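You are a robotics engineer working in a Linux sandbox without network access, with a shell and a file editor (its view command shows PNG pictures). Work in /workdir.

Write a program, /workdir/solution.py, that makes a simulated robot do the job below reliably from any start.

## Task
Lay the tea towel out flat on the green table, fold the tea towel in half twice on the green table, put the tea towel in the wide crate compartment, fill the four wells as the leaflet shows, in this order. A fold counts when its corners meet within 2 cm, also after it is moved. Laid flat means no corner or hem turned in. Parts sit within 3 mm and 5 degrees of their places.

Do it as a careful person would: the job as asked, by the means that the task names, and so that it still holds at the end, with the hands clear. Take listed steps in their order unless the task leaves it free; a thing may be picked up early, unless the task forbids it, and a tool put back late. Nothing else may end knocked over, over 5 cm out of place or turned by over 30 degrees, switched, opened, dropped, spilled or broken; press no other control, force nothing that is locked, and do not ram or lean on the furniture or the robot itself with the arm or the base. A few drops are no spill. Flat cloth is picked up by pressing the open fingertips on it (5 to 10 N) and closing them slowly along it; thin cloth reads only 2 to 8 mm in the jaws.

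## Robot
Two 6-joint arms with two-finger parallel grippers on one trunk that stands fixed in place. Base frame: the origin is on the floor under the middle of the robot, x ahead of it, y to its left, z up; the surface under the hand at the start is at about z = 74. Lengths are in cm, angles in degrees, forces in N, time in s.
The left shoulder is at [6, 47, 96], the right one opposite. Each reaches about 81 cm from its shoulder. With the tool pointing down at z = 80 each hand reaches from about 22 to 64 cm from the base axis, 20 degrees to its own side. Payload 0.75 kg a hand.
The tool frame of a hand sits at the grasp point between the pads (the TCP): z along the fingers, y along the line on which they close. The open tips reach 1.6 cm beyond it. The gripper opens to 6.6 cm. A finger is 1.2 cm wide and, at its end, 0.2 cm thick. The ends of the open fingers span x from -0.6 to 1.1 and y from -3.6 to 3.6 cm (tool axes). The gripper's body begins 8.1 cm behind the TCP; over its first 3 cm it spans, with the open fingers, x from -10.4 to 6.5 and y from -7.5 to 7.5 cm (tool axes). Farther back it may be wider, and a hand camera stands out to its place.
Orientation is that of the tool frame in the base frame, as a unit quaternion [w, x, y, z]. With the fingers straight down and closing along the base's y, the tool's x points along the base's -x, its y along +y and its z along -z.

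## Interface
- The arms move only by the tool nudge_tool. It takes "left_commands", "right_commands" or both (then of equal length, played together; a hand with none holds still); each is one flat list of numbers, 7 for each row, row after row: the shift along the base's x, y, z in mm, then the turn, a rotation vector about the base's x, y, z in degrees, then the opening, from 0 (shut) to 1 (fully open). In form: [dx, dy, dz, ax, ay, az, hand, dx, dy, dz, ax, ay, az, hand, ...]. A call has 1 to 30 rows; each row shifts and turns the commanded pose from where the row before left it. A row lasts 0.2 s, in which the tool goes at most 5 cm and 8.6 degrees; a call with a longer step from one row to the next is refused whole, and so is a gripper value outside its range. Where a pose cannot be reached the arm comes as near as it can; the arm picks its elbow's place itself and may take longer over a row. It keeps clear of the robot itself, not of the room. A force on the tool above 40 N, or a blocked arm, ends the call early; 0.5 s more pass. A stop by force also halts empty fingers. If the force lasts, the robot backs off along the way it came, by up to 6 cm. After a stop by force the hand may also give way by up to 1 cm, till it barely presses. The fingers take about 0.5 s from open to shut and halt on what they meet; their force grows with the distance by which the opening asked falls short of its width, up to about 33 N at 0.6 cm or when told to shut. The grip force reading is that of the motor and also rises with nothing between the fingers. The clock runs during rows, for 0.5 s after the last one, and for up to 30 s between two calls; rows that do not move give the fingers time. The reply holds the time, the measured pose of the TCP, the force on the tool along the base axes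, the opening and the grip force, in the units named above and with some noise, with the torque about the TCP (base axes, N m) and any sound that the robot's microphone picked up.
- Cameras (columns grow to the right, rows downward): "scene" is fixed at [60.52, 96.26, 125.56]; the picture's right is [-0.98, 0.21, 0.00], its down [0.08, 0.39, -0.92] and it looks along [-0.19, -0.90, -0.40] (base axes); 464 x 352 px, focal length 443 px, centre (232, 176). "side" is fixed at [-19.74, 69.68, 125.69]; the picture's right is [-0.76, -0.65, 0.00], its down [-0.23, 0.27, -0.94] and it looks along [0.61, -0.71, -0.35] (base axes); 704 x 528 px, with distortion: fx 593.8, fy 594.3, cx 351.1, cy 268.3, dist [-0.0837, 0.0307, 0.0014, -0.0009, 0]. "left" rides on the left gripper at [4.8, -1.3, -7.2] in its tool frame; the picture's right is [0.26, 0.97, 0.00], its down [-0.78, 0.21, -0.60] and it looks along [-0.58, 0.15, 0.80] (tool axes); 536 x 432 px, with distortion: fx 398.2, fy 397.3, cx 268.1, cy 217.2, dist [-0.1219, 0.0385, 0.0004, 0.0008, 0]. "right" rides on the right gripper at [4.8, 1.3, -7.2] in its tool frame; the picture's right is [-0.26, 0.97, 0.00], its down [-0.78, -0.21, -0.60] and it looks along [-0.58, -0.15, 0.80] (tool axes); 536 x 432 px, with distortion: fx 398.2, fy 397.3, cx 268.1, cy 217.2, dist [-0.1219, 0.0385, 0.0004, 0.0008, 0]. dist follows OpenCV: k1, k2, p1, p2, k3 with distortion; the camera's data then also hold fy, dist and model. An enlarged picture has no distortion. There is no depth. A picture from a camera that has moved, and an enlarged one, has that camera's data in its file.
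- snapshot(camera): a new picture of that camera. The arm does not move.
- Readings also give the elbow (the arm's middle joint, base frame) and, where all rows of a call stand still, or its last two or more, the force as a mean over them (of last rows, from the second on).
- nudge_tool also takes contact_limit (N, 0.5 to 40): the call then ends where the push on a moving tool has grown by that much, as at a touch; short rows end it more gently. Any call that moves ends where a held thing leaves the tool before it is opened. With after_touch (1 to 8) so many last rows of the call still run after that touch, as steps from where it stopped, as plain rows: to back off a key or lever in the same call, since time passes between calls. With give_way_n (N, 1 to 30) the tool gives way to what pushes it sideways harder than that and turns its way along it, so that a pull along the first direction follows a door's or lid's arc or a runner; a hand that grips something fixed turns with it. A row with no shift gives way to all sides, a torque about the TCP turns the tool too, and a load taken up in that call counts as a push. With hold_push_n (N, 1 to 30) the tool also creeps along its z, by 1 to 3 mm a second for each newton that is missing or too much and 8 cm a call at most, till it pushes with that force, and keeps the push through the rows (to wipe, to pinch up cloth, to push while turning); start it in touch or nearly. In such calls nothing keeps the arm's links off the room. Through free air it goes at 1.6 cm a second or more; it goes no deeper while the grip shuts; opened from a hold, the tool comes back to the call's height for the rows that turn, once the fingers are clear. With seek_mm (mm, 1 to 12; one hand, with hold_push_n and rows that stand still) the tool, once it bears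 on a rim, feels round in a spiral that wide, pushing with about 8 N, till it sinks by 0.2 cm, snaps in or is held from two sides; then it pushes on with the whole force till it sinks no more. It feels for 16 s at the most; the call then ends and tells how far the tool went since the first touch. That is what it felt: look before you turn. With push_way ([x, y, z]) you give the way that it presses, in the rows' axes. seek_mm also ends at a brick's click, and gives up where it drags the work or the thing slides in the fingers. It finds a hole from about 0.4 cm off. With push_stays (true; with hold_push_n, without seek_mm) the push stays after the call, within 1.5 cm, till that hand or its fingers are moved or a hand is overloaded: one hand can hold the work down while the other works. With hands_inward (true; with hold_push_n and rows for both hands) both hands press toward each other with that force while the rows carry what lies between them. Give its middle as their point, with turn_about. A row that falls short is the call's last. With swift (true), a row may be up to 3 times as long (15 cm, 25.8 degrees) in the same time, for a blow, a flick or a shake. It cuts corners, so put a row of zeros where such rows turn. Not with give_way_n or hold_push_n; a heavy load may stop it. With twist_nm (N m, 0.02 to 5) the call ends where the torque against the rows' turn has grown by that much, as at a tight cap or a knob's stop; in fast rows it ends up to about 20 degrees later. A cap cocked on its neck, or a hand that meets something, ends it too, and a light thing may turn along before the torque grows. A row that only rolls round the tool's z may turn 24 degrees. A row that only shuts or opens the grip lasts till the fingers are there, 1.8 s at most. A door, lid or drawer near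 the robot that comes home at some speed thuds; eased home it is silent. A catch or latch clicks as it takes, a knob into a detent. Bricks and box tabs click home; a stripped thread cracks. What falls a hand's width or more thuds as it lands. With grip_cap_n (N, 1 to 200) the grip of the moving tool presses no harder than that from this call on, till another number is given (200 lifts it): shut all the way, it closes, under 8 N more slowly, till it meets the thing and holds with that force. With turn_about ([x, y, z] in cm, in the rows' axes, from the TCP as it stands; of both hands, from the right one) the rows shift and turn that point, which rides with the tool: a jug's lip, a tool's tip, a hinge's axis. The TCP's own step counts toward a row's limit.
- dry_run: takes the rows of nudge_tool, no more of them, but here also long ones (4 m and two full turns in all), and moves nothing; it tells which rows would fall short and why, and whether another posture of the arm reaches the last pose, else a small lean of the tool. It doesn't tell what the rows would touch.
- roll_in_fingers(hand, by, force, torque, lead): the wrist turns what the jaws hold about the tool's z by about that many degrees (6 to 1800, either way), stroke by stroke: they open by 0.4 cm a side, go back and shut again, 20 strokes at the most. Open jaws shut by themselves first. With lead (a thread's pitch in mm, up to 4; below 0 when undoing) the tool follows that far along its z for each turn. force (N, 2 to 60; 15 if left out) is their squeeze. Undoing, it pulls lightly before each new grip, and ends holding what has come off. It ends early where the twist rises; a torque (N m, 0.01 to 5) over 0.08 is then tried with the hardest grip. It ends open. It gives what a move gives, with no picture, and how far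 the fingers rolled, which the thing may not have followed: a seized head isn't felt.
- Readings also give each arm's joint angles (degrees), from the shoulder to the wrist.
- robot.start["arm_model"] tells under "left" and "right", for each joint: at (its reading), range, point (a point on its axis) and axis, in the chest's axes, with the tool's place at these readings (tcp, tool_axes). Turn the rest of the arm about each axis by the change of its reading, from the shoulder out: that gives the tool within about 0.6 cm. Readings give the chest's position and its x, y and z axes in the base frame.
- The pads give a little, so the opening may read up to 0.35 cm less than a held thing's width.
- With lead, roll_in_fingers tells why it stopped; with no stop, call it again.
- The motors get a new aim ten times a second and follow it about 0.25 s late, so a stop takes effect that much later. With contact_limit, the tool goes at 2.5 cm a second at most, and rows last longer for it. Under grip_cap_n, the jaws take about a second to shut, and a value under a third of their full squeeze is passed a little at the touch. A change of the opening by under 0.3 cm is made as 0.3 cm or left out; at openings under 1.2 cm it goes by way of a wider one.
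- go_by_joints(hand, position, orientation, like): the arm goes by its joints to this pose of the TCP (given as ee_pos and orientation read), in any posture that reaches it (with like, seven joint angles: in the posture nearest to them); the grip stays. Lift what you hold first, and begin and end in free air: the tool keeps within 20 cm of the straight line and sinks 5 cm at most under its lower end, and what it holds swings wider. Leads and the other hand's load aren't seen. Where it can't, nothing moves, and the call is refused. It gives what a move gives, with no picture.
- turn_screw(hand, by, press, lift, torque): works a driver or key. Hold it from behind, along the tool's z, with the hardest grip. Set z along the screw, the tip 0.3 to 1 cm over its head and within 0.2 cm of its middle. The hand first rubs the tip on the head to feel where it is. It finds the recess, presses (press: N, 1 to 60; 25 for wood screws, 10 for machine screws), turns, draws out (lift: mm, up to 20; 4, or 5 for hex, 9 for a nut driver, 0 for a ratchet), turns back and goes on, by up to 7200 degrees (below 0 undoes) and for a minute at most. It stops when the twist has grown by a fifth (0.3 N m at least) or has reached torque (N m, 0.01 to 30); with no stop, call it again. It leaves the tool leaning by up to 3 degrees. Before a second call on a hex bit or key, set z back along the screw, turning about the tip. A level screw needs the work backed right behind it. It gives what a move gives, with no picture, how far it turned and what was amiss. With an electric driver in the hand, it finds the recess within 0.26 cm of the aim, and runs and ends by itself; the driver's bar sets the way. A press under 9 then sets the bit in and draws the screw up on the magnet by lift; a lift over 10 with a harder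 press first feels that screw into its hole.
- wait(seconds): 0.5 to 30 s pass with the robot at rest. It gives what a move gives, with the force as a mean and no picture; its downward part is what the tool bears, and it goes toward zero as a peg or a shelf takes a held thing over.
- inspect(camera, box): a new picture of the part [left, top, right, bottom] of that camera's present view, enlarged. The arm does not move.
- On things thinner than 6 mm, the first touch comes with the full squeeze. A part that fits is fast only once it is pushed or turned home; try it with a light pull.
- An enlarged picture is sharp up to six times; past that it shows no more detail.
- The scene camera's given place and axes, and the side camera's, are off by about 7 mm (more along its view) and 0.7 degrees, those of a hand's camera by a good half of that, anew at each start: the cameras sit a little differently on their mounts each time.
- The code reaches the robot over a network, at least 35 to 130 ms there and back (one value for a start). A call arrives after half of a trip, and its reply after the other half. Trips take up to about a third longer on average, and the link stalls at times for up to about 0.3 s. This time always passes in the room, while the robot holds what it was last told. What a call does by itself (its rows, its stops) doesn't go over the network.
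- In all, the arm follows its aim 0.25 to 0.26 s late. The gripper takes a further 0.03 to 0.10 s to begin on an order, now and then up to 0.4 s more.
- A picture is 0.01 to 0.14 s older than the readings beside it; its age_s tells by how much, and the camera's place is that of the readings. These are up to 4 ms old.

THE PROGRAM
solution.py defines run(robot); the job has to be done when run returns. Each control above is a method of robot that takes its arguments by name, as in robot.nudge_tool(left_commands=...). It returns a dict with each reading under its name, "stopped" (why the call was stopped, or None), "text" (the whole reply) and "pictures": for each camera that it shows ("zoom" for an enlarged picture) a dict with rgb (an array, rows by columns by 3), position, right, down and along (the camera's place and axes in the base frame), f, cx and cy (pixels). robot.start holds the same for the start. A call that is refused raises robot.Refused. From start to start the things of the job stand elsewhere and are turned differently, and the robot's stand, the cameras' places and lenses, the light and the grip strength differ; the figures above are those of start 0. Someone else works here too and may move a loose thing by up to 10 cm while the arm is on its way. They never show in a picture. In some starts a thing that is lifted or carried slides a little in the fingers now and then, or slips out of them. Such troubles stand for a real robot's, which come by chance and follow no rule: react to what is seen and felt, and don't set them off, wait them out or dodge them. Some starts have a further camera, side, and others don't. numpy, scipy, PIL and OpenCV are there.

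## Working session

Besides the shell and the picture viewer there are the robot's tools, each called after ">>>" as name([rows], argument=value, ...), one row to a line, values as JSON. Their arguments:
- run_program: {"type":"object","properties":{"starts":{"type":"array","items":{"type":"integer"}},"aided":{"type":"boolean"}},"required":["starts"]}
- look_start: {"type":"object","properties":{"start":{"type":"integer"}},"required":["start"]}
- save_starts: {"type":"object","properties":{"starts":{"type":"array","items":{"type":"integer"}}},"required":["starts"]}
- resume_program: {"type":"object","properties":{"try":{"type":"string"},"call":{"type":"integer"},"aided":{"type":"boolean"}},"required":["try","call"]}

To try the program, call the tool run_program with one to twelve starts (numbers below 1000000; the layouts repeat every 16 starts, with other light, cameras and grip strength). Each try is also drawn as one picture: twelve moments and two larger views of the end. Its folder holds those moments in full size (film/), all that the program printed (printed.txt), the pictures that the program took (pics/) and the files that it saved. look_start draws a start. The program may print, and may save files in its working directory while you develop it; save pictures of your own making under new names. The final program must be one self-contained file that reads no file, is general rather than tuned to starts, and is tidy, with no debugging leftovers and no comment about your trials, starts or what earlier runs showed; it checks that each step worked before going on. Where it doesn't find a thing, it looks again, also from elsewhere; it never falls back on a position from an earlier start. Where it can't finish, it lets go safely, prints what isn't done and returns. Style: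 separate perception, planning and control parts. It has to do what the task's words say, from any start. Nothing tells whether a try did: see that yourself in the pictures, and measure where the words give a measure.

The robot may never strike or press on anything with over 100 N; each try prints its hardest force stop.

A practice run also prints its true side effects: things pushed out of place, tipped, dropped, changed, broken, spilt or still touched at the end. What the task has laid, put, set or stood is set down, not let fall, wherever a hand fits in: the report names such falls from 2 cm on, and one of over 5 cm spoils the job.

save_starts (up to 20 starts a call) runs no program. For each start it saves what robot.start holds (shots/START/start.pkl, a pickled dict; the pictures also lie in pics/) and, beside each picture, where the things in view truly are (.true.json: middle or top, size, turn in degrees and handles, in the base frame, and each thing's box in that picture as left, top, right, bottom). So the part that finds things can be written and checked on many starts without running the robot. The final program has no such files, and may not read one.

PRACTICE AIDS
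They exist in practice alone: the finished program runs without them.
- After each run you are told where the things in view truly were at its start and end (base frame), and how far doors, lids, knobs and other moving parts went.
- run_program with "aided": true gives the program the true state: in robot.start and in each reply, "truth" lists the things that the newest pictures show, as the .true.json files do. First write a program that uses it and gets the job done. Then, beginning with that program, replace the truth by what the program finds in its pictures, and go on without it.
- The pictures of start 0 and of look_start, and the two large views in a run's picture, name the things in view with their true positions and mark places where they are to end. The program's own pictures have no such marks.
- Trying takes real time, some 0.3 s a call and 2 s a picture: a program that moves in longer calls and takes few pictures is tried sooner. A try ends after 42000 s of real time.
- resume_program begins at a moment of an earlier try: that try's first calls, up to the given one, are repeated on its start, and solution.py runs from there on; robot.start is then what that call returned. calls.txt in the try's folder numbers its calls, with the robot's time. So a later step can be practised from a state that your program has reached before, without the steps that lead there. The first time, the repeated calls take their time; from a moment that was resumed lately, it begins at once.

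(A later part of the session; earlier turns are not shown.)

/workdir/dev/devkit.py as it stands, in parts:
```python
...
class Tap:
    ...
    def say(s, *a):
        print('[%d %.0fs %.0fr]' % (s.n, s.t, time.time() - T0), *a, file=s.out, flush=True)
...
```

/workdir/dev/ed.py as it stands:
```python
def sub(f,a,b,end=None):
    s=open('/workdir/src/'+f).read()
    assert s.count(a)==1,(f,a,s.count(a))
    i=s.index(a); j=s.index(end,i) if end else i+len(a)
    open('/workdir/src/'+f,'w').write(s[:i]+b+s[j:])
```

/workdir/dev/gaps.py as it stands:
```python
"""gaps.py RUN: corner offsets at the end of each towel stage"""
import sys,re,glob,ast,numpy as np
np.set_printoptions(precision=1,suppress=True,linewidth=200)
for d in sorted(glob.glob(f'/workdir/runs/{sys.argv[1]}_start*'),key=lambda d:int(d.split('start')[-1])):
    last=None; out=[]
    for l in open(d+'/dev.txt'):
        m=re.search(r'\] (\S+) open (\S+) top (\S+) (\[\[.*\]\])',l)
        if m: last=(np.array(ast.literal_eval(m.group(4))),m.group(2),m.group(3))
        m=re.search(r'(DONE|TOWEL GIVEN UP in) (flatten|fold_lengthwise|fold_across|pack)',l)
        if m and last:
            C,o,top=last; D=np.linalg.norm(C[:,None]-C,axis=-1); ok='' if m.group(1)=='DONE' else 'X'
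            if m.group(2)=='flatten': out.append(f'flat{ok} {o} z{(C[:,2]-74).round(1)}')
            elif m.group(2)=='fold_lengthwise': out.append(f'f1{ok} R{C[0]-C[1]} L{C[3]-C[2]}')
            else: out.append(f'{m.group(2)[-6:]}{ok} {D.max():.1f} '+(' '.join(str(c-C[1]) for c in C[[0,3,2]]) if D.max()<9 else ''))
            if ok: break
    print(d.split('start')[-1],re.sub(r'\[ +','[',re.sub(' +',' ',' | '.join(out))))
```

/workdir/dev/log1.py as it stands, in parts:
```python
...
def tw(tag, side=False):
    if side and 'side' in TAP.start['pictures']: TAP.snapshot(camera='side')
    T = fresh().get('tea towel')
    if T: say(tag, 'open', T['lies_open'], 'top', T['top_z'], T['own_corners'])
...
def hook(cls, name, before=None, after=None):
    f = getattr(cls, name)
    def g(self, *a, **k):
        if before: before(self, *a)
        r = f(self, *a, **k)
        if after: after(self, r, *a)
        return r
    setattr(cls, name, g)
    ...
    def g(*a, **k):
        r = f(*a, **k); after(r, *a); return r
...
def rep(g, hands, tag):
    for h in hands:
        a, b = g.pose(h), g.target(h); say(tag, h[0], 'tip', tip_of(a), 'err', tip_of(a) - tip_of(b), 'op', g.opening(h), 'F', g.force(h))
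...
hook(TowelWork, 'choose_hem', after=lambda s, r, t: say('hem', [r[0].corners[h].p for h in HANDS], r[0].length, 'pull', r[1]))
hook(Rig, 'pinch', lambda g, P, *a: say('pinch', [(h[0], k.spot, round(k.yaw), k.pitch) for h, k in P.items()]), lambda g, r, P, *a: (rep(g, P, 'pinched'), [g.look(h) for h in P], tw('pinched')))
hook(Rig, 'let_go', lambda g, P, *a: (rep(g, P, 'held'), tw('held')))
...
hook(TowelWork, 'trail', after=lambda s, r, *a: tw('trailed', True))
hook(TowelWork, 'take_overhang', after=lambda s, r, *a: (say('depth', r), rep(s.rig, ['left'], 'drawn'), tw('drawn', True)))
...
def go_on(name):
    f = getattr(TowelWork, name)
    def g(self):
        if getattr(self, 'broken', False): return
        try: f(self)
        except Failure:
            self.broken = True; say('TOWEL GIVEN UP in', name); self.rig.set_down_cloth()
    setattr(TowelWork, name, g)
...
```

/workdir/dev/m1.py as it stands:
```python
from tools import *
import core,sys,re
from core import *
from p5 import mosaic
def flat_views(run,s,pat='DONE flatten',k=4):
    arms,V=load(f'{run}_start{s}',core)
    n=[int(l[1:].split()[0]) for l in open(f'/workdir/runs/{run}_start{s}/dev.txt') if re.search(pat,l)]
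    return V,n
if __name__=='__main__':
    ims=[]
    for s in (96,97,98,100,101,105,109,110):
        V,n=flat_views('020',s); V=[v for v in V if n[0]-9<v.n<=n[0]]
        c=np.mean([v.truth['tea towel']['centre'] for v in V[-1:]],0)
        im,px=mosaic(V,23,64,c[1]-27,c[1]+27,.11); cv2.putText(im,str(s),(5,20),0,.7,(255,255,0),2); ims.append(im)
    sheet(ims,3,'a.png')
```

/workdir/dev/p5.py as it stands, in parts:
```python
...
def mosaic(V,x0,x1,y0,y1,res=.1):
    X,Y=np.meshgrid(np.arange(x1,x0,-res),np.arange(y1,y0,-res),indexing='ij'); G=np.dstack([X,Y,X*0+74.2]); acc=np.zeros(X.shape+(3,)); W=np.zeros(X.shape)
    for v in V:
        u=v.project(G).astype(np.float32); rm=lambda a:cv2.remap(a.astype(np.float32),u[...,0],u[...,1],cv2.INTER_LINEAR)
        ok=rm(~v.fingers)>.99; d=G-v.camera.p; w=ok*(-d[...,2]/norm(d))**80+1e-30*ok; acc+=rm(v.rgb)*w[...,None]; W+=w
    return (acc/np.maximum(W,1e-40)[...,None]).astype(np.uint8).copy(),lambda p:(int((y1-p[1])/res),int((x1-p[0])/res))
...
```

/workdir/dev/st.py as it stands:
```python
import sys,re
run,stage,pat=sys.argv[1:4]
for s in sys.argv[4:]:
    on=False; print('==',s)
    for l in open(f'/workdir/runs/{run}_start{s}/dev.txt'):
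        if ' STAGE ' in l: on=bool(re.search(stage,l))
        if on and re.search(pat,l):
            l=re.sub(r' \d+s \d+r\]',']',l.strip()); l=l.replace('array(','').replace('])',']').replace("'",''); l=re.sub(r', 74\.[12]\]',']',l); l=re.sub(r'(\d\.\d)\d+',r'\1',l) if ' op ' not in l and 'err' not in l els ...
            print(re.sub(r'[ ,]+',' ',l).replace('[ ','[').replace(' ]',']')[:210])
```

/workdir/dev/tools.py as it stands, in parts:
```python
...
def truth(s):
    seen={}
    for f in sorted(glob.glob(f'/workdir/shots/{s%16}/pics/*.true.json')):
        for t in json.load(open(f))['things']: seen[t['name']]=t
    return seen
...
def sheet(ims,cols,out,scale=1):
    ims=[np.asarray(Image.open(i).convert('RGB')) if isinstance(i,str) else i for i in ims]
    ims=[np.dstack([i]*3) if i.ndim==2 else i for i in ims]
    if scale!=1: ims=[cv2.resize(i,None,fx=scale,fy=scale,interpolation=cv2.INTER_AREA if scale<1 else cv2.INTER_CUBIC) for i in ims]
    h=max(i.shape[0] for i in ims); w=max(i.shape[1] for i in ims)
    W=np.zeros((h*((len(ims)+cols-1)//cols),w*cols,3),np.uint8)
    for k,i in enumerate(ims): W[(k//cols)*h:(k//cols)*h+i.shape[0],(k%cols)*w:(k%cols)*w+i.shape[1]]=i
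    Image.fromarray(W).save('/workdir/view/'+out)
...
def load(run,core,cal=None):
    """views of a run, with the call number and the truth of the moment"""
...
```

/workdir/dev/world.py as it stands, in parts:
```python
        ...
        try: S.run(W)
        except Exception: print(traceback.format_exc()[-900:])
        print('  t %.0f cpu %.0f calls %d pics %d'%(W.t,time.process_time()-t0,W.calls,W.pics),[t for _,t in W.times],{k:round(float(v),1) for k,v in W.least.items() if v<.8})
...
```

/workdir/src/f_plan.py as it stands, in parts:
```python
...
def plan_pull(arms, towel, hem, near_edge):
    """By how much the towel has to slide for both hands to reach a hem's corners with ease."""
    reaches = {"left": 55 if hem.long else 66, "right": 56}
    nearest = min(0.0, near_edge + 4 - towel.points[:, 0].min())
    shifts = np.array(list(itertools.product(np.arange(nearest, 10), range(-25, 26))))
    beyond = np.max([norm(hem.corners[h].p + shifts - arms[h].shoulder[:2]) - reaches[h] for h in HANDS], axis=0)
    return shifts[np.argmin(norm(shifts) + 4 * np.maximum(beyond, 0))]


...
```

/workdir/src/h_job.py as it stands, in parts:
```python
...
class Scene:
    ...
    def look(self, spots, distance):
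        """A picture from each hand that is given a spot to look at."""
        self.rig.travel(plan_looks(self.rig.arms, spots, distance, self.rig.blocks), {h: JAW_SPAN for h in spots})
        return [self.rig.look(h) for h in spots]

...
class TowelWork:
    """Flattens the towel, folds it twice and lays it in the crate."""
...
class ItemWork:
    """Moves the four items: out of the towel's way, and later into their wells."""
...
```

View /workdir/view/a.png

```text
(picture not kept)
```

```bash
cd /workdir/dev; python3 - <<'E'
from ed import sub
sub('f_plan.py','"left": 56 if hem.long else 68,','"left": 55 if hem.long else 66,')
s=open('log1.py').read()
s=s.replace("[(h[0], k.spot, round(k.yaw), k.pitch, k.inset) for h, k in P.items()]","[(h[0], k.spot, round(k.yaw), k.pitch) for h, k in P.items()]")
s=s.replace("hook(TowelWork, 'trail',","""hook(Rig, 'unpinch', lambda g, P, *a: (rep(g, P, 'held'), tw('held')), lambda g, r, P, *a: ([g.look(h) for h in P], tw('opened')))
hook(Rig, 'iron', lambda g, P, *a: tw('unironed') if len(P) == 1 else 0, lambda g, r, P, *a: ([g.look(h) for h in P], tw('ironed')))
hook(Rig, 'press', after=lambda g, r, P, *a: (say('level', r), rep(g, P, 'pressed')))
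hook(TowelWork, 'trail',""")
open('log1.py','w').write(s)
E
cat > v24.py <<'E'
def variant(n):
    global SCOOP_SHIFT
    SCOOP_SHIFT = (0.0, 2.0)[n % 2]; TowelWork.DROP = (2.5, 1.0)[n // 2 % 2]; say('variant shift', SCOOP_SHIFT, 'drop', TowelWork.DROP)
    for name in ('flatten', 'fold_lengthwise', 'fold_across', 'pack'): go_on(name)
    ItemWork.fill_well = lambda *a: None
    f = TowelWork.choose_hem
    def limited(s, t):
        s.n = getattr(s, 'n', 0) + 1
        if s.n > 4: raise KeyboardInterrupt
        return f(s, t)
    TowelWork.choose_hem = limited
E
sed -i 's/    except Exception:\n        print(traceback/XX/; s/^    except Exception:$/    except BaseException:/' devkit.py; ./build.sh dev/devkit.py dev/log1.py dev/v24.py dev/last.py; python3 wlog.py 2>&1 | tail; grep -n "def lay_out" -A18 ../src/h_job.py
```

```text
[206 275s 10r] ironed open 0.29 top 80.2 [[34.0, 12.2, 74.1], [42.1, 11.3, 74.1], [55.5, 14.3, 74.1], [46.7, -12.0, 74.1]]
[211 281s 10r] in crate [331.2800000000001, 0.0]
[213 281s 10r] crate open 0.29 top 80.2 [[34.0, 12.2, 74.1], [42.1, 11.3, 74.1], [55.5, 14.3, 74.1], [46.7, -12.0, 74.1]]
[213 281s 10r] DONE pack
[215 281s 10r] packed open 0.29 top 80.2 [[34.0, 12.2, 74.1], [42.1, 11.3, 74.1], [55.5, 14.3, 74.1], [46.7, -12.0, 74.1]]
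86 dev.txt
283.2000000000001
181:    def lay_out(self, sheet, side):
182-        """Hang the towel by a long hem, cast its free hem onto the table on that side and lay the rest from there."""
183-        rig, layout = self.rig, self.scene.layout
184-
185-        def at(beyond, height):
186-            return sheet.at(43.3 + layout.shift + side * beyond, layout.towel_y, height)
187-
188-        rig.carry(sheet.pinches, sheet.hoisted(rig.tips(), 43.3 + layout.shift + side * 10.2, layout.towel_y, 29.7)
189-                  + [at(21.2, 28.5)], 16, calm=True)
190-        rig.carry(sheet.pinches, [at(*step) for step in self.CAST])
191-        rig.carry(sheet.pinches, [at(-9.8, 3.0)], 12)
192-        ridges = {h: k.undone_at(at(-9.5, 0)[h][0][:2]) for h, k in sheet.pinches.items()}
193-        draws = {h: np.array([-1.9 * side, 0.5 * SIDE[h]]) for h in HANDS}
194-        rig.unpinch(ridges, draws)
195-        rig.iron({h: k.pose(k.width, CLOTH_Z, draws[h]) for h, k in ridges.items()})
196-
197-    # ---- folding
198-
199-    def fold_lengthwise(self):
```

>>> run_program(starts=[112,113,114,115,116,118,120,121,122,124,125,126], aided=true)

```text
start 112: the program ran to its end; ended at 315 s after 243 calls; force stops 1, the hardest at 47 N; side effects: none; picture: runs/024_start112/film.png
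truly, at the start (base frame, cm): tea towel middle [50.5, -1.8, 75.9], its own corners [[42.8, 6.0, 74.1], [51.4, 5.0, 74.1], [61.1, 6.0, 74.1], [52.5, -19.1, 74.2]], 28% lying open; green table top [54.9, -14.0, 74.0], turned 90.0 degrees; wide crate compartment top [42.0, -40.5, 74.5], turned -90.0 degrees; candle tin middle [71.5, 28.7, 76.8], turned -127.0 degrees; wax melt bar middle [50.0, 11.7, 77.7], turned -149.0 degrees; blue matchbox middle [51.9, 35.8, 76.8], turned 110.0 degrees; small oil bottle middle [39.9, 23.8, 77.8], turned 53.0 degrees; gift crate middle [42.0, -44.0, 75.8], turned -90.0 degrees
truly, at the end (base frame, cm): tea towel middle [41.2, 4.8, 74.3], its own corners [[25.7, 21.4, 74.1], [50.5, 27.3, 74.1], [58.9, -15.8, 74.1], [27.5, -18.5, 74.1]], 90% lying open; green table top [54.9, -14.0, 74.0], turned 90.0 degrees; wide crate compartment top [42.0, -40.5, 74.5], turned -90.0 degrees; candle tin middle [71.5, 28.7, 76.8], turned -127.0 degrees; wax melt bar middle [60.4, 37.2, 77.7], turned 166.0 degrees; blue matchbox middle [53.9, 41.2, 76.8], turned -180.0 degrees; small oil bottle middle [54.2, 33.3, 77.8], turned 65.0 degrees; gift crate middle [42.0, -44.0, 75.8], turned -90.0 degrees
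on.py", line 1678, in flatten
    hem, pull = self.choose_hem(towel)
                ~~~~~~~~~~~~~~~^^^^^^^
  File "solution.py", line 2166, in limited
    if s.n > 4: raise KeyboardInterrupt
                ^^^^^^^^^^^^^^^^^^^^^^^
KeyboardInterrupt

start 113: the program ran to its end; ended at 344 s after 252 calls; force stops 0; side effects: none; picture: runs/024_start113/film.png
truly, at the start (base frame, cm): tea towel middle [45.1, -7.5, 75.8], its own corners [[36.3, -1.5, 74.1], [44.1, -1.3, 74.1], [51.6, 3.2, 74.1], [53.2, -23.7, 74.2]], 29% lying open; green table top [55.0, -19.0, 74.0], turned 90.0 degrees; wide crate compartment top [42.0, -45.5, 74.5], turned -90.0 degrees; candle tin middle [57.5, 0.9, 76.8], turned 67.0 degrees; wax melt bar middle [54.2, 16.2, 77.7], turned 75.0 degrees; blue matchbox middle [39.7, 16.7, 76.8], turned -89.0 degrees; small oil bottle middle [34.3, 24.8, 77.8], turned -76.0 degrees; gift crate middle [42.0, -49.0, 75.8], turned -90.0 degrees
truly, at the end (base frame, cm): tea towel middle [42.4, -2.5, 74.2], its own corners [[27.0, 20.0, 74.1], [57.4, 20.1, 74.1], [58.0, -25.2, 74.1], [26.6, -24.8, 74.1]], 95% lying open; green table top [55.0, -19.0, 74.0], turned 90.0 degrees; wide crate compartment top [42.0, -45.5, 74.5], turned -90.0 degrees; candle tin middle [66.7, 36.1, 76.8], turned 36.0 degrees; wax melt bar middle [53.9, 36.0, 77.7], turned 166.0 degrees; blue matchbox middle [60.6, 32.5, 76.8], turned -14.0 degrees; small oil bottle middle [54.1, 28.1, 77.8], turned -80.0 degrees
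on.py", line 1678, in flatten
    hem, pull = self.choose_hem(towel)
                ~~~~~~~~~~~~~~~^^^^^^^
  File "solution.py", line 2166, in limited
    if s.n > 4: raise KeyboardInterrupt
                ^^^^^^^^^^^^^^^^^^^^^^^
KeyboardInterrupt

start 114: the program ran to its end; ended at 327 s after 253 calls; force stops 0; side effects: none; picture: runs/024_start114/film.png
truly, at the start (base frame, cm): tea towel middle [40.2, 4.6, 76.0], its own corners [[38.1, 15.3, 74.1], [43.4, 9.9, 74.1], [56.4, 0.1, 76.7], [33.0, -10.7, 74.3]], 27% lying open; green table top [55.0, -4.0, 74.0], turned 90.0 degrees; wide crate compartment top [42.0, -30.5, 74.5], turned -90.0 degrees; candle tin middle [48.5, 20.4, 76.8], turned 151.0 degrees; wax melt bar middle [69.0, 23.9, 77.7], turned 103.0 degrees; blue matchbox middle [47.5, 49.8, 76.8], turned 152.0 degrees; small oil bottle middle [30.1, 22.2, 77.8], turned -166.0 degrees; gift crate middle [42.0, -34.0, 75.8], turned -90.0 degrees
truly, at the end (base frame, cm): tea towel middle [45.0, 12.4, 74.2], its own corners [[31.0, 35.7, 74.1], [60.3, 34.6, 74.8], [58.3, -10.7, 74.1], [32.4, -7.0, 74.1]], 93% lying open; green table top [55.0, -4.0, 74.0], turned 90.0 degrees; wide crate compartment top [42.0, -30.5, 74.5], turned -90.0 degrees; candle tin middle [60.4, 51.1, 76.8], turned 178.0 degrees; wax melt bar middle [57.0, 39.9, 77.7], turned 46.0 degrees; blue matchbox middle [54.2, 47.1, 76.8], turned -179.0 degrees; small oil bottle middle [63.7, 44.4, 77.8], turned -133.0 degrees; gift crate middle [42.0, -34.0, 75.8], turned -90.0 degrees
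on.py", line 1678, in flatten
    hem, pull = self.choose_hem(towel)
                ~~~~~~~~~~~~~~~^^^^^^^
  File "solution.py", line 2166, in limited
    if s.n > 4: raise KeyboardInterrupt
                ^^^^^^^^^^^^^^^^^^^^^^^
KeyboardInterrupt

start 115: the program ran to its end; ended at 437 s after 301 calls; force stops 0; side effects: none; picture: runs/024_start115/film.png
truly, at the start (base frame, cm): tea towel middle [43.0, 4.9, 75.8], its own corners [[34.0, 12.1, 74.1], [42.1, 11.3, 74.1], [55.5, 14.3, 74.1], [46.7, -12.0, 74.1]], 29% lying open; green table top [54.9, -4.0, 74.0], turned 90.0 degrees; wide crate compartment top [42.0, -30.5, 74.5], turned -90.0 degrees; candle tin middle [43.8, 35.1, 76.8], turned 0.0 degrees; wax melt bar middle [58.6, 25.2, 77.7], turned -157.0 degrees; blue matchbox middle [29.1, 26.2, 76.8], turned 148.0 degrees; small oil bottle middle [48.1, 42.6, 77.8], turned -111.0 degrees; gift crate middle [42.0, -34.0, 75.8], turned -90.0 degrees
truly, at the end (base frame, cm): tea towel middle [42.0, -31.7, 75.0], its own corners [[53.5, -37.7, 74.9], [53.3, -37.4, 75.2], [53.5, -37.8, 74.6], [54.2, -36.6, 74.8]], 26% lying open; green table top [54.9, -4.0, 74.0], turned 90.0 degrees; wide crate compartment top [42.0, -30.5, 74.5], turned -90.0 degrees; candle tin middle [58.7, 40.3, 76.8], turned -19.0 degrees; wax melt bar middle [61.4, 50.8, 77.7], turned 179.0 degrees; blue matchbox middle [65.1, 44.4, 76.8], turned -120.0 degrees; small oil bottle middle [55.0, 46.6, 77.8], turned -136.0 degrees; gift crate middle [42.0, -34.0, 75.8], turned -90.0 degrees

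start 116: the program ran to its end; ended at 397 s after 282 calls; force stops 0; side effects: none; picture: runs/024_start116/film.png
truly, at the start (base frame, cm): tea towel middle [43.8, -0.7, 75.9], its own corners [[40.7, 9.6, 74.1], [47.0, 5.1, 74.1], [60.6, -2.7, 74.1], [37.7, -12.9, 74.1]], 26% lying open; green table top [54.9, -14.0, 74.0], turned 90.0 degrees; wide crate compartment top [42.0, -40.5, 74.5], turned -90.0 degrees; candle tin middle [64.4, 16.4, 76.8], turned -4.0 degrees; wax melt bar middle [56.0, 16.7, 77.7], turned 164.0 degrees; blue matchbox middle [50.9, 38.7, 76.8], turned 65.0 degrees; small oil bottle middle [30.1, 7.4, 77.8], turned 166.0 degrees; gift crate middle [42.0, -44.0, 75.8], turned -90.0 degrees; leaflet middle [71.5, -48.3, 87.3], turned -78.0 degrees
truly, at the end (base frame, cm): tea towel middle [41.9, -40.1, 74.9], its own corners [[52.3, -48.5, 74.7], [52.0, -48.3, 74.9], [52.5, -47.4, 74.6], [52.2, -48.1, 74.6]], 26% lying open; green table top [54.9, -14.0, 74.0], turned 90.0 degrees; wide crate compartment top [42.0, -40.5, 74.5], turned -90.0 degrees; candle tin middle [71.6, 18.2, 76.8], turned -4.0 degrees; wax melt bar middle [54.5, 32.9, 77.7], turned 164.0 degrees; blue matchbox middle [54.7, 41.0, 76.8], turned 89.0 degrees; small oil bottle middle [61.0, 37.0, 77.8], turned -133.0 degrees; gift crate middle [42.0, -44.0, 75.8], turned -90.0 degrees; leaflet middle [71.5, -48.3, 87.3], turned -78.0 degrees

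start 118: the program ran to its end; ended at 279 s after 199 calls; force stops 0; side effects: none; picture: runs/024_start118/film.png
truly, at the start (base frame, cm): tea towel middle [41.2, -7.5, 76.1], its own corners [[38.7, 3.1, 74.1], [44.6, -3.3, 74.1], [57.5, -8.8, 74.1], [32.8, -22.6, 74.1]], 29% lying open; green table top [54.9, -14.0, 74.0], turned 90.0 degrees; wide crate compartment top [42.0, -40.5, 74.5], turned -90.0 degrees; candle tin middle [32.9, 11.3, 76.8], turned 174.0 degrees; wax melt bar middle [48.1, 15.2, 77.7], turned 45.0 degrees; blue matchbox middle [60.3, 23.0, 76.8], turned -25.0 degrees; small oil bottle middle [54.2, 32.1, 77.8], turned -123.0 degrees; gift crate middle [42.0, -44.0, 75.8], turned -90.0 degrees
truly, at the end (base frame, cm): tea towel middle [47.2, 4.0, 74.6], its own corners [[39.8, 21.4, 74.1], [61.6, 22.3, 74.3], [55.3, -17.6, 74.1], [30.1, -16.2, 74.1]], 72% lying open; green table top [54.9, -14.0, 74.0], turned 90.0 degrees; wide crate compartment top [42.0, -40.5, 74.5], turned -90.0 degrees; candle tin middle [63.5, 30.5, 76.8], turned -171.0 degrees; wax melt bar middle [60.3, 38.0, 77.7], turned -13.0 degrees; blue matchbox middle [53.5, 41.8, 76.8], turned 1.0 degrees; small oil bottle middle [54.2, 32.1, 77.8], turned -123.0 degrees; gift crate middle [42.0, -44.0, 75.8], turned -90.0 degrees; leaflet middle [72.0, -43.5, 87.3], turned -94.0 degrees
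on.py", line 1678, in flatten
    hem, pull = self.choose_hem(towel)
                ~~~~~~~~~~~~~~~^^^^^^^
  File "solution.py", line 2166, in limited
    if s.n > 4: raise KeyboardInterrupt
                ^^^^^^^^^^^^^^^^^^^^^^^
KeyboardInterrupt

start 120: the program ran to its end; ended at 350 s after 241 calls; force stops 0; side effects: none; picture: runs/024_start120/film.png
truly, at the start (base frame, cm): tea towel middle [48.6, -6.6, 75.7], its own corners [[40.3, 0.0, 74.1], [48.1, -0.4, 74.1], [61.2, 1.8, 76.7], [50.5, -23.8, 74.2]], 28% lying open; green table top [60.0, -19.0, 74.0], turned 90.0 degrees; wide crate compartment top [47.0, -45.5, 74.5], turned -90.0 degrees; candle tin middle [47.1, 8.4, 76.8], turned -145.0 degrees; wax melt bar middle [55.4, 18.1, 77.7], turned -61.0 degrees; blue matchbox middle [30.5, 5.1, 76.8], turned 28.0 degrees; small oil bottle middle [57.6, 25.7, 77.8], turned -165.0 degrees; gift crate middle [47.0, -49.0, 75.8], turned -90.0 degrees
truly, at the end (base frame, cm): tea towel middle [46.8, -45.8, 75.0], its own corners [[57.3, -54.5, 74.6], [57.0, -53.8, 75.5], [57.3, -52.9, 74.6], [57.7, -51.8, 74.6]], 26% lying open; green table top [60.0, -19.0, 74.0], turned 90.0 degrees; wide crate compartment top [47.0, -45.5, 74.5], turned -90.0 degrees; candle tin middle [62.0, 31.8, 76.8], turned -174.0 degrees; wax melt bar middle [55.7, 36.0, 77.7], turned -16.0 degrees; blue matchbox middle [65.6, 25.5, 76.8], turned 60.0 degrees; small oil bottle middle [57.6, 25.7, 77.8], turned -165.0 degrees; gift crate middle [47.0, -49.0, 75.8], turned -90.0 degrees

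start 121: the program ran to its end; ended at 50 s after 43 calls; force stops 0; side effects: none; picture: runs/024_start121/film.png
truly, at the start (base frame, cm): tea towel middle [44.6, -1.0, 75.9], its own corners [[40.7, 9.1, 74.1], [46.8, 5.4, 74.1], [59.8, 1.9, 74.1], [38.5, -13.9, 74.1]], 25% lying open; green table top [54.9, -14.0, 74.0], turned 90.0 degrees; wide crate compartment top [42.0, -40.5, 74.5], turned -90.0 degrees; candle tin middle [51.6, 21.7, 76.8], turned -177.0 degrees; wax melt bar middle [44.8, 36.0, 77.7], turned 108.0 degrees; blue matchbox middle [31.3, 6.9, 76.8], turned 66.0 degrees; small oil bottle middle [27.1, 30.3, 77.8], turned 178.0 degrees; gift crate middle [42.0, -44.0, 75.8], turned -90.0 degrees
truly, at the end (base frame, cm): tea towel middle [44.6, -1.0, 75.9], its own corners [[40.7, 9.1, 74.1], [46.8, 5.4, 74.1], [59.8, 1.9, 74.1], [38.5, -13.9, 74.1]], 25% lying open; green table top [54.9, -14.0, 74.0], turned 90.0 degrees; wide crate compartment top [42.0, -40.5, 74.5], turned -90.0 degrees; candle tin middle [51.6, 21.7, 76.8], turned -177.0 degrees; wax melt bar middle [44.8, 36.0, 77.7], turned 108.0 degrees; blue matchbox middle [31.3, 6.9, 76.8], turned 66.0 degrees; small oil bottle middle [27.1, 30.3, 77.8], turned 178.0 degrees; gift crate middle [42.0, -44.0, 75.8], turned -90.0 degrees; leaflet middle [71.6, -34.4, 87.3], turned -88.0 degrees
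Stopped: the oil bottle is not in sight. Not done: make room for the towel, lay the towel flat, fold it, fold it again, put it in the crate, put the candle tin in its well, put the wax melt bar in its well, put the matchbox in its well, put the oil bottle in its well.

start 122: the program ran to its end; ended at 321 s after 223 calls; force stops 0; side effects: none; picture: runs/024_start122/film.png
truly, at the start (base frame, cm): tea towel middle [52.2, -3.0, 76.0], its own corners [[44.2, 4.8, 74.1], [53.2, 3.2, 74.1], [62.9, 4.0, 74.1], [55.2, -19.0, 74.2]], 25% lying open; green table top [54.9, -14.0, 74.0], turned 90.0 degrees; wide crate compartment top [42.0, -40.5, 74.5], turned -90.0 degrees; candle tin middle [47.9, 34.7, 76.8], turned -151.0 degrees; wax melt bar middle [49.2, 20.3, 77.7], turned -132.0 degrees; blue matchbox middle [60.8, 35.5, 76.8], turned -52.0 degrees; small oil bottle middle [26.5, 8.3, 77.8], turned -20.0 degrees; gift crate middle [42.0, -44.0, 75.8], turned -90.0 degrees
truly, at the end (base frame, cm): tea towel middle [42.5, 1.6, 74.1], its own corners [[26.9, 24.6, 74.1], [54.7, 20.8, 74.2], [58.2, -21.2, 74.1], [26.7, -21.1, 74.2]], 100% lying open; green table top [54.9, -14.0, 74.0], turned 90.0 degrees; wide crate compartment top [42.0, -40.5, 74.5], turned -90.0 degrees; candle tin middle [54.5, 41.7, 76.8], turned -138.0 degrees; wax melt bar middle [54.0, 31.4, 77.7], turned 165.0 degrees; blue matchbox middle [60.8, 35.5, 76.8], turned -52.0 degrees; small oil bottle middle [65.8, 41.4, 77.8], turned 129.0 degrees; gift crate middle [42.0, -44.0, 75.8], turned -90.0 degrees
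on.py", line 1678, in flatten
    hem, pull = self.choose_hem(towel)
                ~~~~~~~~~~~~~~~^^^^^^^
  File "solution.py", line 2166, in limited
    if s.n > 4: raise KeyboardInterrupt
                ^^^^^^^^^^^^^^^^^^^^^^^
KeyboardInterrupt

start 124: the program ran to its end; ended at 369 s after 271 calls; force stops 0; side effects: none; picture: runs/024_start124/film.png
truly, at the start (base frame, cm): tea towel middle [47.1, 2.9, 76.0], its own corners [[37.9, 11.2, 74.1], [46.4, 8.8, 74.1], [58.3, 9.3, 77.7], [50.7, -13.8, 74.1]], 24% lying open; green table top [54.9, -14.0, 74.0], turned 90.0 degrees; wide crate compartment top [42.0, -40.5, 74.5], turned -90.0 degrees; candle tin middle [54.6, 25.7, 76.8], turned -87.0 degrees; wax melt bar middle [31.8, 29.4, 77.7], turned 97.0 degrees; blue matchbox middle [45.3, 36.6, 76.8], turned 84.0 degrees; small oil bottle middle [40.1, 17.2, 77.8], turned -174.0 degrees
truly, at the end (base frame, cm): tea towel middle [37.3, 25.7, 74.2], its own corners [[29.2, 47.5, 73.5], [30.2, 48.5, 73.2], [29.3, 3.1, 74.1], [32.6, 2.3, 74.4]], 51% lying open; green table top [54.9, -14.0, 74.0], turned 90.0 degrees; wide crate compartment top [42.0, -40.5, 74.5], turned -90.0 degrees; candle tin middle [53.5, 33.4, 76.8], turned -111.0 degrees; wax melt bar middle [60.6, 37.7, 77.7], turned -164.0 degrees; blue matchbox middle [53.6, 41.5, 76.8], turned 90.0 degrees; small oil bottle middle [62.9, 30.6, 77.8], turned -179.0 degrees; gift crate middle [42.0, -44.0, 75.8], turned -90.0 degrees; leaflet middle [72.5, -44.2, 87.3], turned -92.0 degrees

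start 125: the program ran to its end; ended at 305 s after 223 calls; force stops 0; side effects: none; picture: runs/024_start125/film.png
truly, at the start (base frame, cm): tea towel middle [49.9, -14.3, 75.9], its own corners [[42.2, -5.7, 74.1], [50.3, -7.8, 74.1], [63.3, -6.8, 74.2], [51.3, -31.2, 74.2]], 29% lying open; green table top [59.9, -19.0, 74.0], turned 90.0 degrees; wide crate compartment top [47.0, -45.5, 74.5], turned -90.0 degrees; candle tin middle [60.8, 4.1, 76.8], turned 57.0 degrees; wax melt bar middle [50.7, 18.4, 77.7], turned 163.0 degrees; blue matchbox middle [30.3, 14.5, 76.8], turned 159.0 degrees; small oil bottle middle [43.6, 35.8, 77.8], turned 35.0 degrees; gift crate middle [47.0, -49.0, 75.8], turned -90.0 degrees
truly, at the end (base frame, cm): tea towel middle [36.8, 1.6, 74.9], its own corners [[39.9, 21.1, 74.7], [40.5, 18.0, 75.4], [54.2, -8.3, 74.1], [32.7, -19.9, 74.1]], 41% lying open; green table top [59.9, -19.0, 74.0], turned 90.0 degrees; wide crate compartment top [47.0, -45.5, 74.5], turned -90.0 degrees; candle tin middle [64.8, 25.5, 76.8], turned 43.0 degrees; wax melt bar middle [55.8, 28.2, 77.7], turned 166.0 degrees; blue matchbox middle [62.3, 32.6, 76.8], turned 179.0 degrees; small oil bottle middle [55.1, 36.5, 77.8], turned 36.0 degrees
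on.py", line 1678, in flatten
    hem, pull = self.choose_hem(towel)
                ~~~~~~~~~~~~~~~^^^^^^^
  File "solution.py", line 2166, in limited
    if s.n > 4: raise KeyboardInterrupt
                ^^^^^^^^^^^^^^^^^^^^^^^
KeyboardInterrupt

start 126: the program ran to its end; ended at 173 s after 118 calls; force stops 1, the hardest at 40 N; side effects: gs towel is still touched; picture: runs/024_start126/film.png
truly, at the start (base frame, cm): tea towel middle [46.5, -15.2, 76.1], its own corners [[42.3, -4.9, 74.1], [49.4, -10.0, 74.1], [59.2, -13.1, 76.9], [40.0, -28.5, 74.2]], 25% lying open; green table top [54.9, -24.0, 74.0], turned 90.0 degrees; wide crate compartment top [42.0, -50.5, 74.5], turned -90.0 degrees; candle tin middle [41.5, 27.8, 76.8], turned 133.0 degrees; wax melt bar middle [37.9, 5.7, 77.7], turned -30.0 degrees; blue matchbox middle [49.1, 9.1, 76.8], turned -135.0 degrees; small oil bottle middle [28.9, 15.4, 77.8], turned -178.0 degrees; gift crate middle [42.0, -54.0, 75.8], turned -90.0 degrees; leaflet middle [67.6, -57.9, 87.3], turned -89.0 degrees
truly, at the end (base frame, cm): tea towel middle [43.4, 8.5, 87.4], its own corners [[35.9, 9.3, 74.1], [47.7, 9.7, 74.1], [39.7, 5.8, 86.2], [49.8, 8.3, 103.6]], 13% lying open; green table top [54.9, -24.0, 74.0], turned 90.0 degrees; wide crate compartment top [42.0, -50.5, 74.5], turned -90.0 degrees; candle tin middle [53.6, 31.4, 76.8], turned 144.0 degrees; wax melt bar middle [68.4, 25.8, 77.7], turned -46.0 degrees; blue matchbox middle [58.8, 25.2, 76.8], turned -120.0 degrees; small oil bottle middle [64.0, 31.6, 77.8], turned -124.0 degrees
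```

```bash
cd /workdir/dev; python3 gaps.py 024; python3 st.py 024 flatten 'hem |FAIL|trailed|opened|ironed|seen|NOTE' 112 113 114 115 | cut -c1-150
```

```text
112 
113 
114 
115 flat 1.0 z[0.1 0.1 0.1 0.1] | f1 R[-1.4 -0.4 0.1] L[1.3 -0.8 0.1] | across 1.6 [-1.1 0.2 -0.5] [0. -1. -0.6] [-1.2 -0.1 -0.7] | pack 1.4 [0.2 -0.3 -0.3] [0.9 0.8 -0.4] [0.2 -0.4 -0.6]
116 flat 1.0 z[0.1 0.1 0.1 1. ] | f1 R[-0.4 0.4 0.2] L[-0.4 1.1 0.9] | across 1.2 [-0.2 -0.5 -0.3] [-0.6 0.6 -0.3] [-0.1 -0.3 -0.4] | pack 1.1 [0.3 -0.2 -0.2] [0.2 0.2 -0.3] [0.5 0.9 -0.3]
118 
120 flat 1.0 z[0.1 0.1 0.2 0.1] | f1 R[-1.1 -0.5 0.1] L[1.1 -0.4 0.1] | across 1.8 [-1.2 0.1 -1.1] [0.5 -0.4 -0.9] [-0.6 0. -1.1] | pack 2.7 [0.3 -0.7 -0.9] [0.7 2. -0.9] [0.3 0.9 -0.9]
121 
122 
124 flat 0.98 z[0.1 0.1 0.2 0.3] | f1 R[-1. -0.9 0. ] L[3.3 -0.7 0.4] | acrossX 46.3 
125 
126 flatX 0.27 z[0.1 0.1 0.1 1.7]
== 112
[74] seen [[52.6 -19.5] [71.1 -8.5] [54.9 14.4] [37.2 3.4]] L [28. 27.6] W [21.5 20.8] rag 10.2 area 376
[76] hem [[62.4 -1.4] [52.5 -19.2]] 24.0 pull [-5.9 6.]
[92] trailed open 0.2 top 95.4 [[34.2 1.8] [55.8 -3.5] [42.4 -9.5 74.3] [32.6 -16.3 91.3]]
[108] NOTE nudge_tool [stopped: stopped in row 2 (left hand): the force on the tool passed its limit at 47 N (the readings are from after the stop); t
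[114] opened open 0.6 top 76.9 [[30.7 25.6] [51.8 24.8] [46.9 -13.4] [22.5 5.8 74.3]]
[119] ironed open 0.6 top 76.9 [[30.5 25.8] [51.8 24.8] [46.9 -13.4] [22.5 5.7 74.3]]
[129] seen [[18.5 -5.7] [47.3 -13.7] [58.6 22.3] [27.3 28.1]] L [37.7 35.0] W [29.8 31.8] rag 10.2 area 913
[131] hem [[57.2 21.7] [46.7 -13.5]] 37.7 pull [0. 5.]
[137] NOTE nudge_tool [stopped: stopped in row 5 (left hand): the held thing left the tool; the commanded pose is now the measured one]
[154] opened open 0.8 top 77.0 [[35.6 25.4] [58.7 22.5] [64.6 -16.2] [34.7 -17.5 74.3]]
[159] ironed open 0.8 top 77.0 [[35.6 25.4] [58.9 22.6] [64.7 -16.4] [34.7 -17.5 74.3]]
[165] seen [[34.5 -17.5] [64.5 -17.0] [63.1 26.4] [33.8 27.2]] L [43.4 44.6] W [30.0 29.3] rag 5.6 area 1194
[167] hem [[35.7 24.9] [34.7 -17.5]] 43.7 pull [-0.4 0.]
[190] opened open 0.8 top 77.0 [[29.0 19.1] [53.9 24.0 75.2] [58.7 -19.9] [27.2 -20.6]]
[195] ironed open 0.8 top 77.0 [[29.0 19.1] [53.9 24.0 75.2] [58.7 -19.9] [27.1 -20.6 74.3]]
[203] seen [[27.1 -20.9] [58.5 -20.2] [57.2 23.2] [29.1 23.3]] L [43.4 44.2] W [31.5 28.1] rag 4.2 area 1280
[205] hem [[28.9 19.0] [27.1 -20.7]] 40.0 pull [0.0 0.]
[211] NOTE nudge_tool [stopped: stopped in row 6 (right hand): the held thing left the tool; the commanded pose is now the measured one]
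[228] opened open 0.9 top 76.4 [[26.0 21.8] [50.9 27.3] [58.9 -15.8] [27.7 -18.5]]
[233] ironed open 0.9 top 76.2 [[25.7 21.4] [50.5 27.3] [58.9 -15.8] [27.5 -18.5]]
[241] seen [[27.4 -18.9] [58.7 -16.1] [54.2 29.1] [24.6 21.0]] L [45.5 39.9] W [31.4 30.6] rag 3.9 area 1295
== 113
[94] seen [[30.7 -5.7] [53.2 -24.1] [59.5 -4.9] [47.1 9.9]] L [20.2 22.6] W [29.1 19.3] rag 8.2 area 401
[96] hem [[55.5 -2.7] [52.9 -23.8]] 24.0 pull [-2.8 3.]
[106] seen [[50.8 -23.2] [66.0 -8.0] [45.2 13.5] [28.1 -2.2]] L [29.9 30.8] W [21.5 23.2] rag 9.9 area 469
[108] hem [[56.6 -1.4] [50.4 -22.7]] 24.5 pull [-2.8 3.]
[132] trailed open 0.2 top 95.2 [[32.0 4.5 74.3] [53.3 2.8] [39.5 -14.7] [34.0 -18.4 91.3]]
[155] opened open 0.8 top 76.5 [[27.7 17.9] [48.4 25.3] [57.1 -18.9] [26.1 -23.9]]
[160] ironed open 0.8 top 76.4 [[28.2 18.0 74.3] [48.4 25.3] [57.0 -18.9] [26.0 -23.9]]
[170] seen [[25.2 -25.1] [56.8 -19.0] [48.6 25.1] [18.5 20.2]] L [44.8 45.7] W [32.1 30.5] rag 10.1 area 1158
[172] hem [[48.5 24.7] [56.6 -19.0]] 44.7 pull [-1.7 -1.]
[195] opened open 0.9 top 75.9 [[32.2 22.2] [60.5 20.4] [60.2 -24.1] [28.8 -22.9]]
[200] ironed open 0.9 top 75.8 [[32.2 22.2] [61.0 20.2] [60.1 -24.2] [28.8 -22.9]]
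[208] seen [[28.6 -23.2] [60.0 -24.8] [61.1 20.1] [32.2 21.9]] L [44.8 45.2] W [31.5 28.9] rag 0.9 area 1365
[210] hem [[32.3 21.9] [28.6 -22.8]] 45.0 pull [-0.4 0.]
[235] opened open 0.9 top 76.1 [[27.2 20.0] [57.4 20.1] [58.0 -25.2] [26.7 -24.8]]
[240] ironed open 0.9 top 75.9 [[27.0 20.0] [57.4 20.1] [58.0 -25.2] [26.6 -24.8]]
[250] seen [[26.2 -25.5] [58.0 -25.6] [57.4 19.8] [26.8 20.1]] L [45.3 45.6] W [31.8 30.6] rag 2.3 area 1380
== 114
[89] seen [[32.3 -12.7] [57.6 -11.9] [56.5 16.2] [30.4 16.1]] L [28.1 28.8] W [25.3 26.1] rag 12.8 area 389
[91] hem [[52.2 -5.1] [32.8 -10.8]] 22.0 pull [-2.0 3.]
[108] trailed open 0.3 top 95.4 [[30.9 5.2 75.3] [55.6 10.5] [40.6 0.2 74.4] [35.5 -11.1 90.2]]
[127] opened open 0.6 top 76.5 [[43.6 30.8] [43.2 36.6] [55.3 -3.2 74.8] [28.3 -10.7]]
[132] ironed open 0.6 top 76.4 [[43.6 30.8] [43.2 36.6] [55.3 -3.2 74.8] [28.2 -10.8]]
[138] seen [[25.9 -11.9] [55.2 -3.4] [43.2 36.7] [14.5 31.2]] L [41.8 44.5] W [30.5 29.1] rag 14.5 area 934
[140] hem [[43.1 36.4] [55.0 -3.1]] 41.7 pull [-2.5 -13.]
[163] opened open 0.9 top 76.0 [[30.0 35.0] [60.3 31.5 76.0] [60.4 -10.2 74.4] [32.6 -7.7]]
[168] ironed open 0.9 top 76.0 [[30.0 35.0] [60.2 31.7 76.0] [60.3 -10.2 74.4] [32.6 -7.7]]
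[174] seen [[28.9 -10.9] [60.3 -10.4] [59.8 33.3] [30.0 34.8]] L [43.7 45.7] W [31.3 29.8] rag 2.4 area 1397
[176] hem [[30.0 34.7] [32.2 -10.7]] 47.0 pull [0.2 0.]
[204] opened open 0.9 top 75.5 [[26.3 33.9] [57.2 30.8 74.8] [52.6 -14.3 74.4] [27.9 -8.1]]
[209] ironed open 0.9 top 75.4 [[26.3 33.9] [57.2 30.8 74.8] [52.6 -14.3 74.3] [27.6 -8.1]]
[215] seen [[24.2 -10.6] [52.5 -14.3] [57.0 30.8] [26.0 34.1]] L [45.3 44.7] W [28.5 31.1] rag 1.7 area 1352
[217] hem [[57.1 30.5] [52.2 -14.4]] 45.5 pull [-0.4 -1.]
[223] NOTE nudge_tool [stopped: stopped in row 6 (left hand): the held thing left the tool; the commanded pose is now the measured one]
[236] NOTE nudge_tool [right hand out of reach approached as far as the arm can: row 12 (row 12: joint 2 at its end (1 is at the shoulder); short by 0
[240] opened open 0.9 top 75.5 [[31.0 35.7] [60.5 34.5 74.7] [58.4 -10.7] [32.4 -7.0]]
[242] NOTE nudge_tool [right hand out of reach approached as far as the arm can: row 5 (row 5: joint 2 at its end (1 is at the shoulder); short by 0.7
[245] ironed open 0.9 top 75.5 [[31.0 35.7] [60.6 34.5 74.7] [58.4 -10.7] [32.4 -7.0]]
[251] seen [[29.2 -9.0] [58.2 -10.4] [60.5 34.4] [30.8 35.9]] L [44.8 44.9] W [29.0 29.7] rag 1.9 area 1342
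== 115
[88] seen [[46.6 -11.5] [65.2 3.6] [46.5 24.3] [28.2 9.4]] L [27.9 27.8] W [23.9 23.5] rag 10.9 area 413
[90] hem [[56.8 8.1] [46.6 -11.4]] 24.0 pull [0.2 0.]
[107] trailed open 0.2 top 95.3 [[31.1 6.1] [55.7 8.8] [32.3 -2.1] [33.6 -11.4 91.1]]
[128] opened open 0.8 top 76.0 [[34.9 33.6] [56.9 34.0] [58.1 -10.9 74.5] [26.5 -11.0]]
[133] ironed open 0.8 top 76.0 [[34.8 33.6] [56.9 34.0] [58.1 -10.9 74.5] [26.6 -11.0]]
[139] seen [[26.1 -11.2] [58.2 -10.0] [56.3 34.7] [25.4 34.1]] L [44.7 45.3] W [32.1 30.8] rag 4.7 area 1303
[141] hem [[56.0 34.5] [58.0 -10.1]] 45.0 pull [-2.9 -10.]
[159] FAILURE the right hand cannot reach [57. -9. 76.] [flatten lay_out unpinch wipe track]
[170] seen [[26.5 -10.0] [56.0 -10.1] [57.3 35.3] [27.0 35.3]] L [45.4 45.3] W [29.4 30.3] rag 0.7 area 1393
[172] hem [[27.3 35.1] [26.7 -9.8]] 45.2 pull [0.2 0.]
[194] opened open 1.0 top 74.7 [[27.4 34.9] [58.9 34.1] [58.2 -10.8] [26.7 -10.8]]
[199] ironed open 1.0 top 74.7 [[27.3 34.8] [58.8 34.1] [58.1 -10.9] [26.6 -11.0]]
[205] seen [[26.5 -10.9] [57.8 -10.3] [58.1 34.6] [26.5 34.9]] L [44.8 45.8] W [31.3 31.5] rag 0.4 area 1448
```

```bash
cd /workdir/dev; cat > n1.py <<'E'
"""n1.py RUN starts: mosaics of every laid towel (after each lay_out)"""
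from m1 import *
ims=[]; run=sys.argv[1]; cols=0; rows=[]
for s in sys.argv[2:]:
    arms,V=load(f'{run}_start{s}',core); row=[]; on=laid=False
    for l in open(f'/workdir/runs/{run}_start{s}/dev.txt'):
        if 'STAGE' in l: on='flatten' in l
        if on and re.search(r'\] (ironed|opened) ',l): laid=int(l[1:].split()[0])
        if on and laid and ' seen ' in l:
            n=int(l[1:].split()[0]); W=[v for v in V if laid<v.n<=n]; c=W[-1].truth['tea towel']['centre']
            im,px=mosaic(W,22,65,c[1]-27,c[1]+27,.135); cv2.putText(im,f'{s}',(5,20),0,.7,(255,255,0),2); row.append(im); laid=False
    ims+=row
sheet(ims,4,'a.png')
E
python3 n1.py 024 112 113 114 115 116
```

```text
(no output)
```

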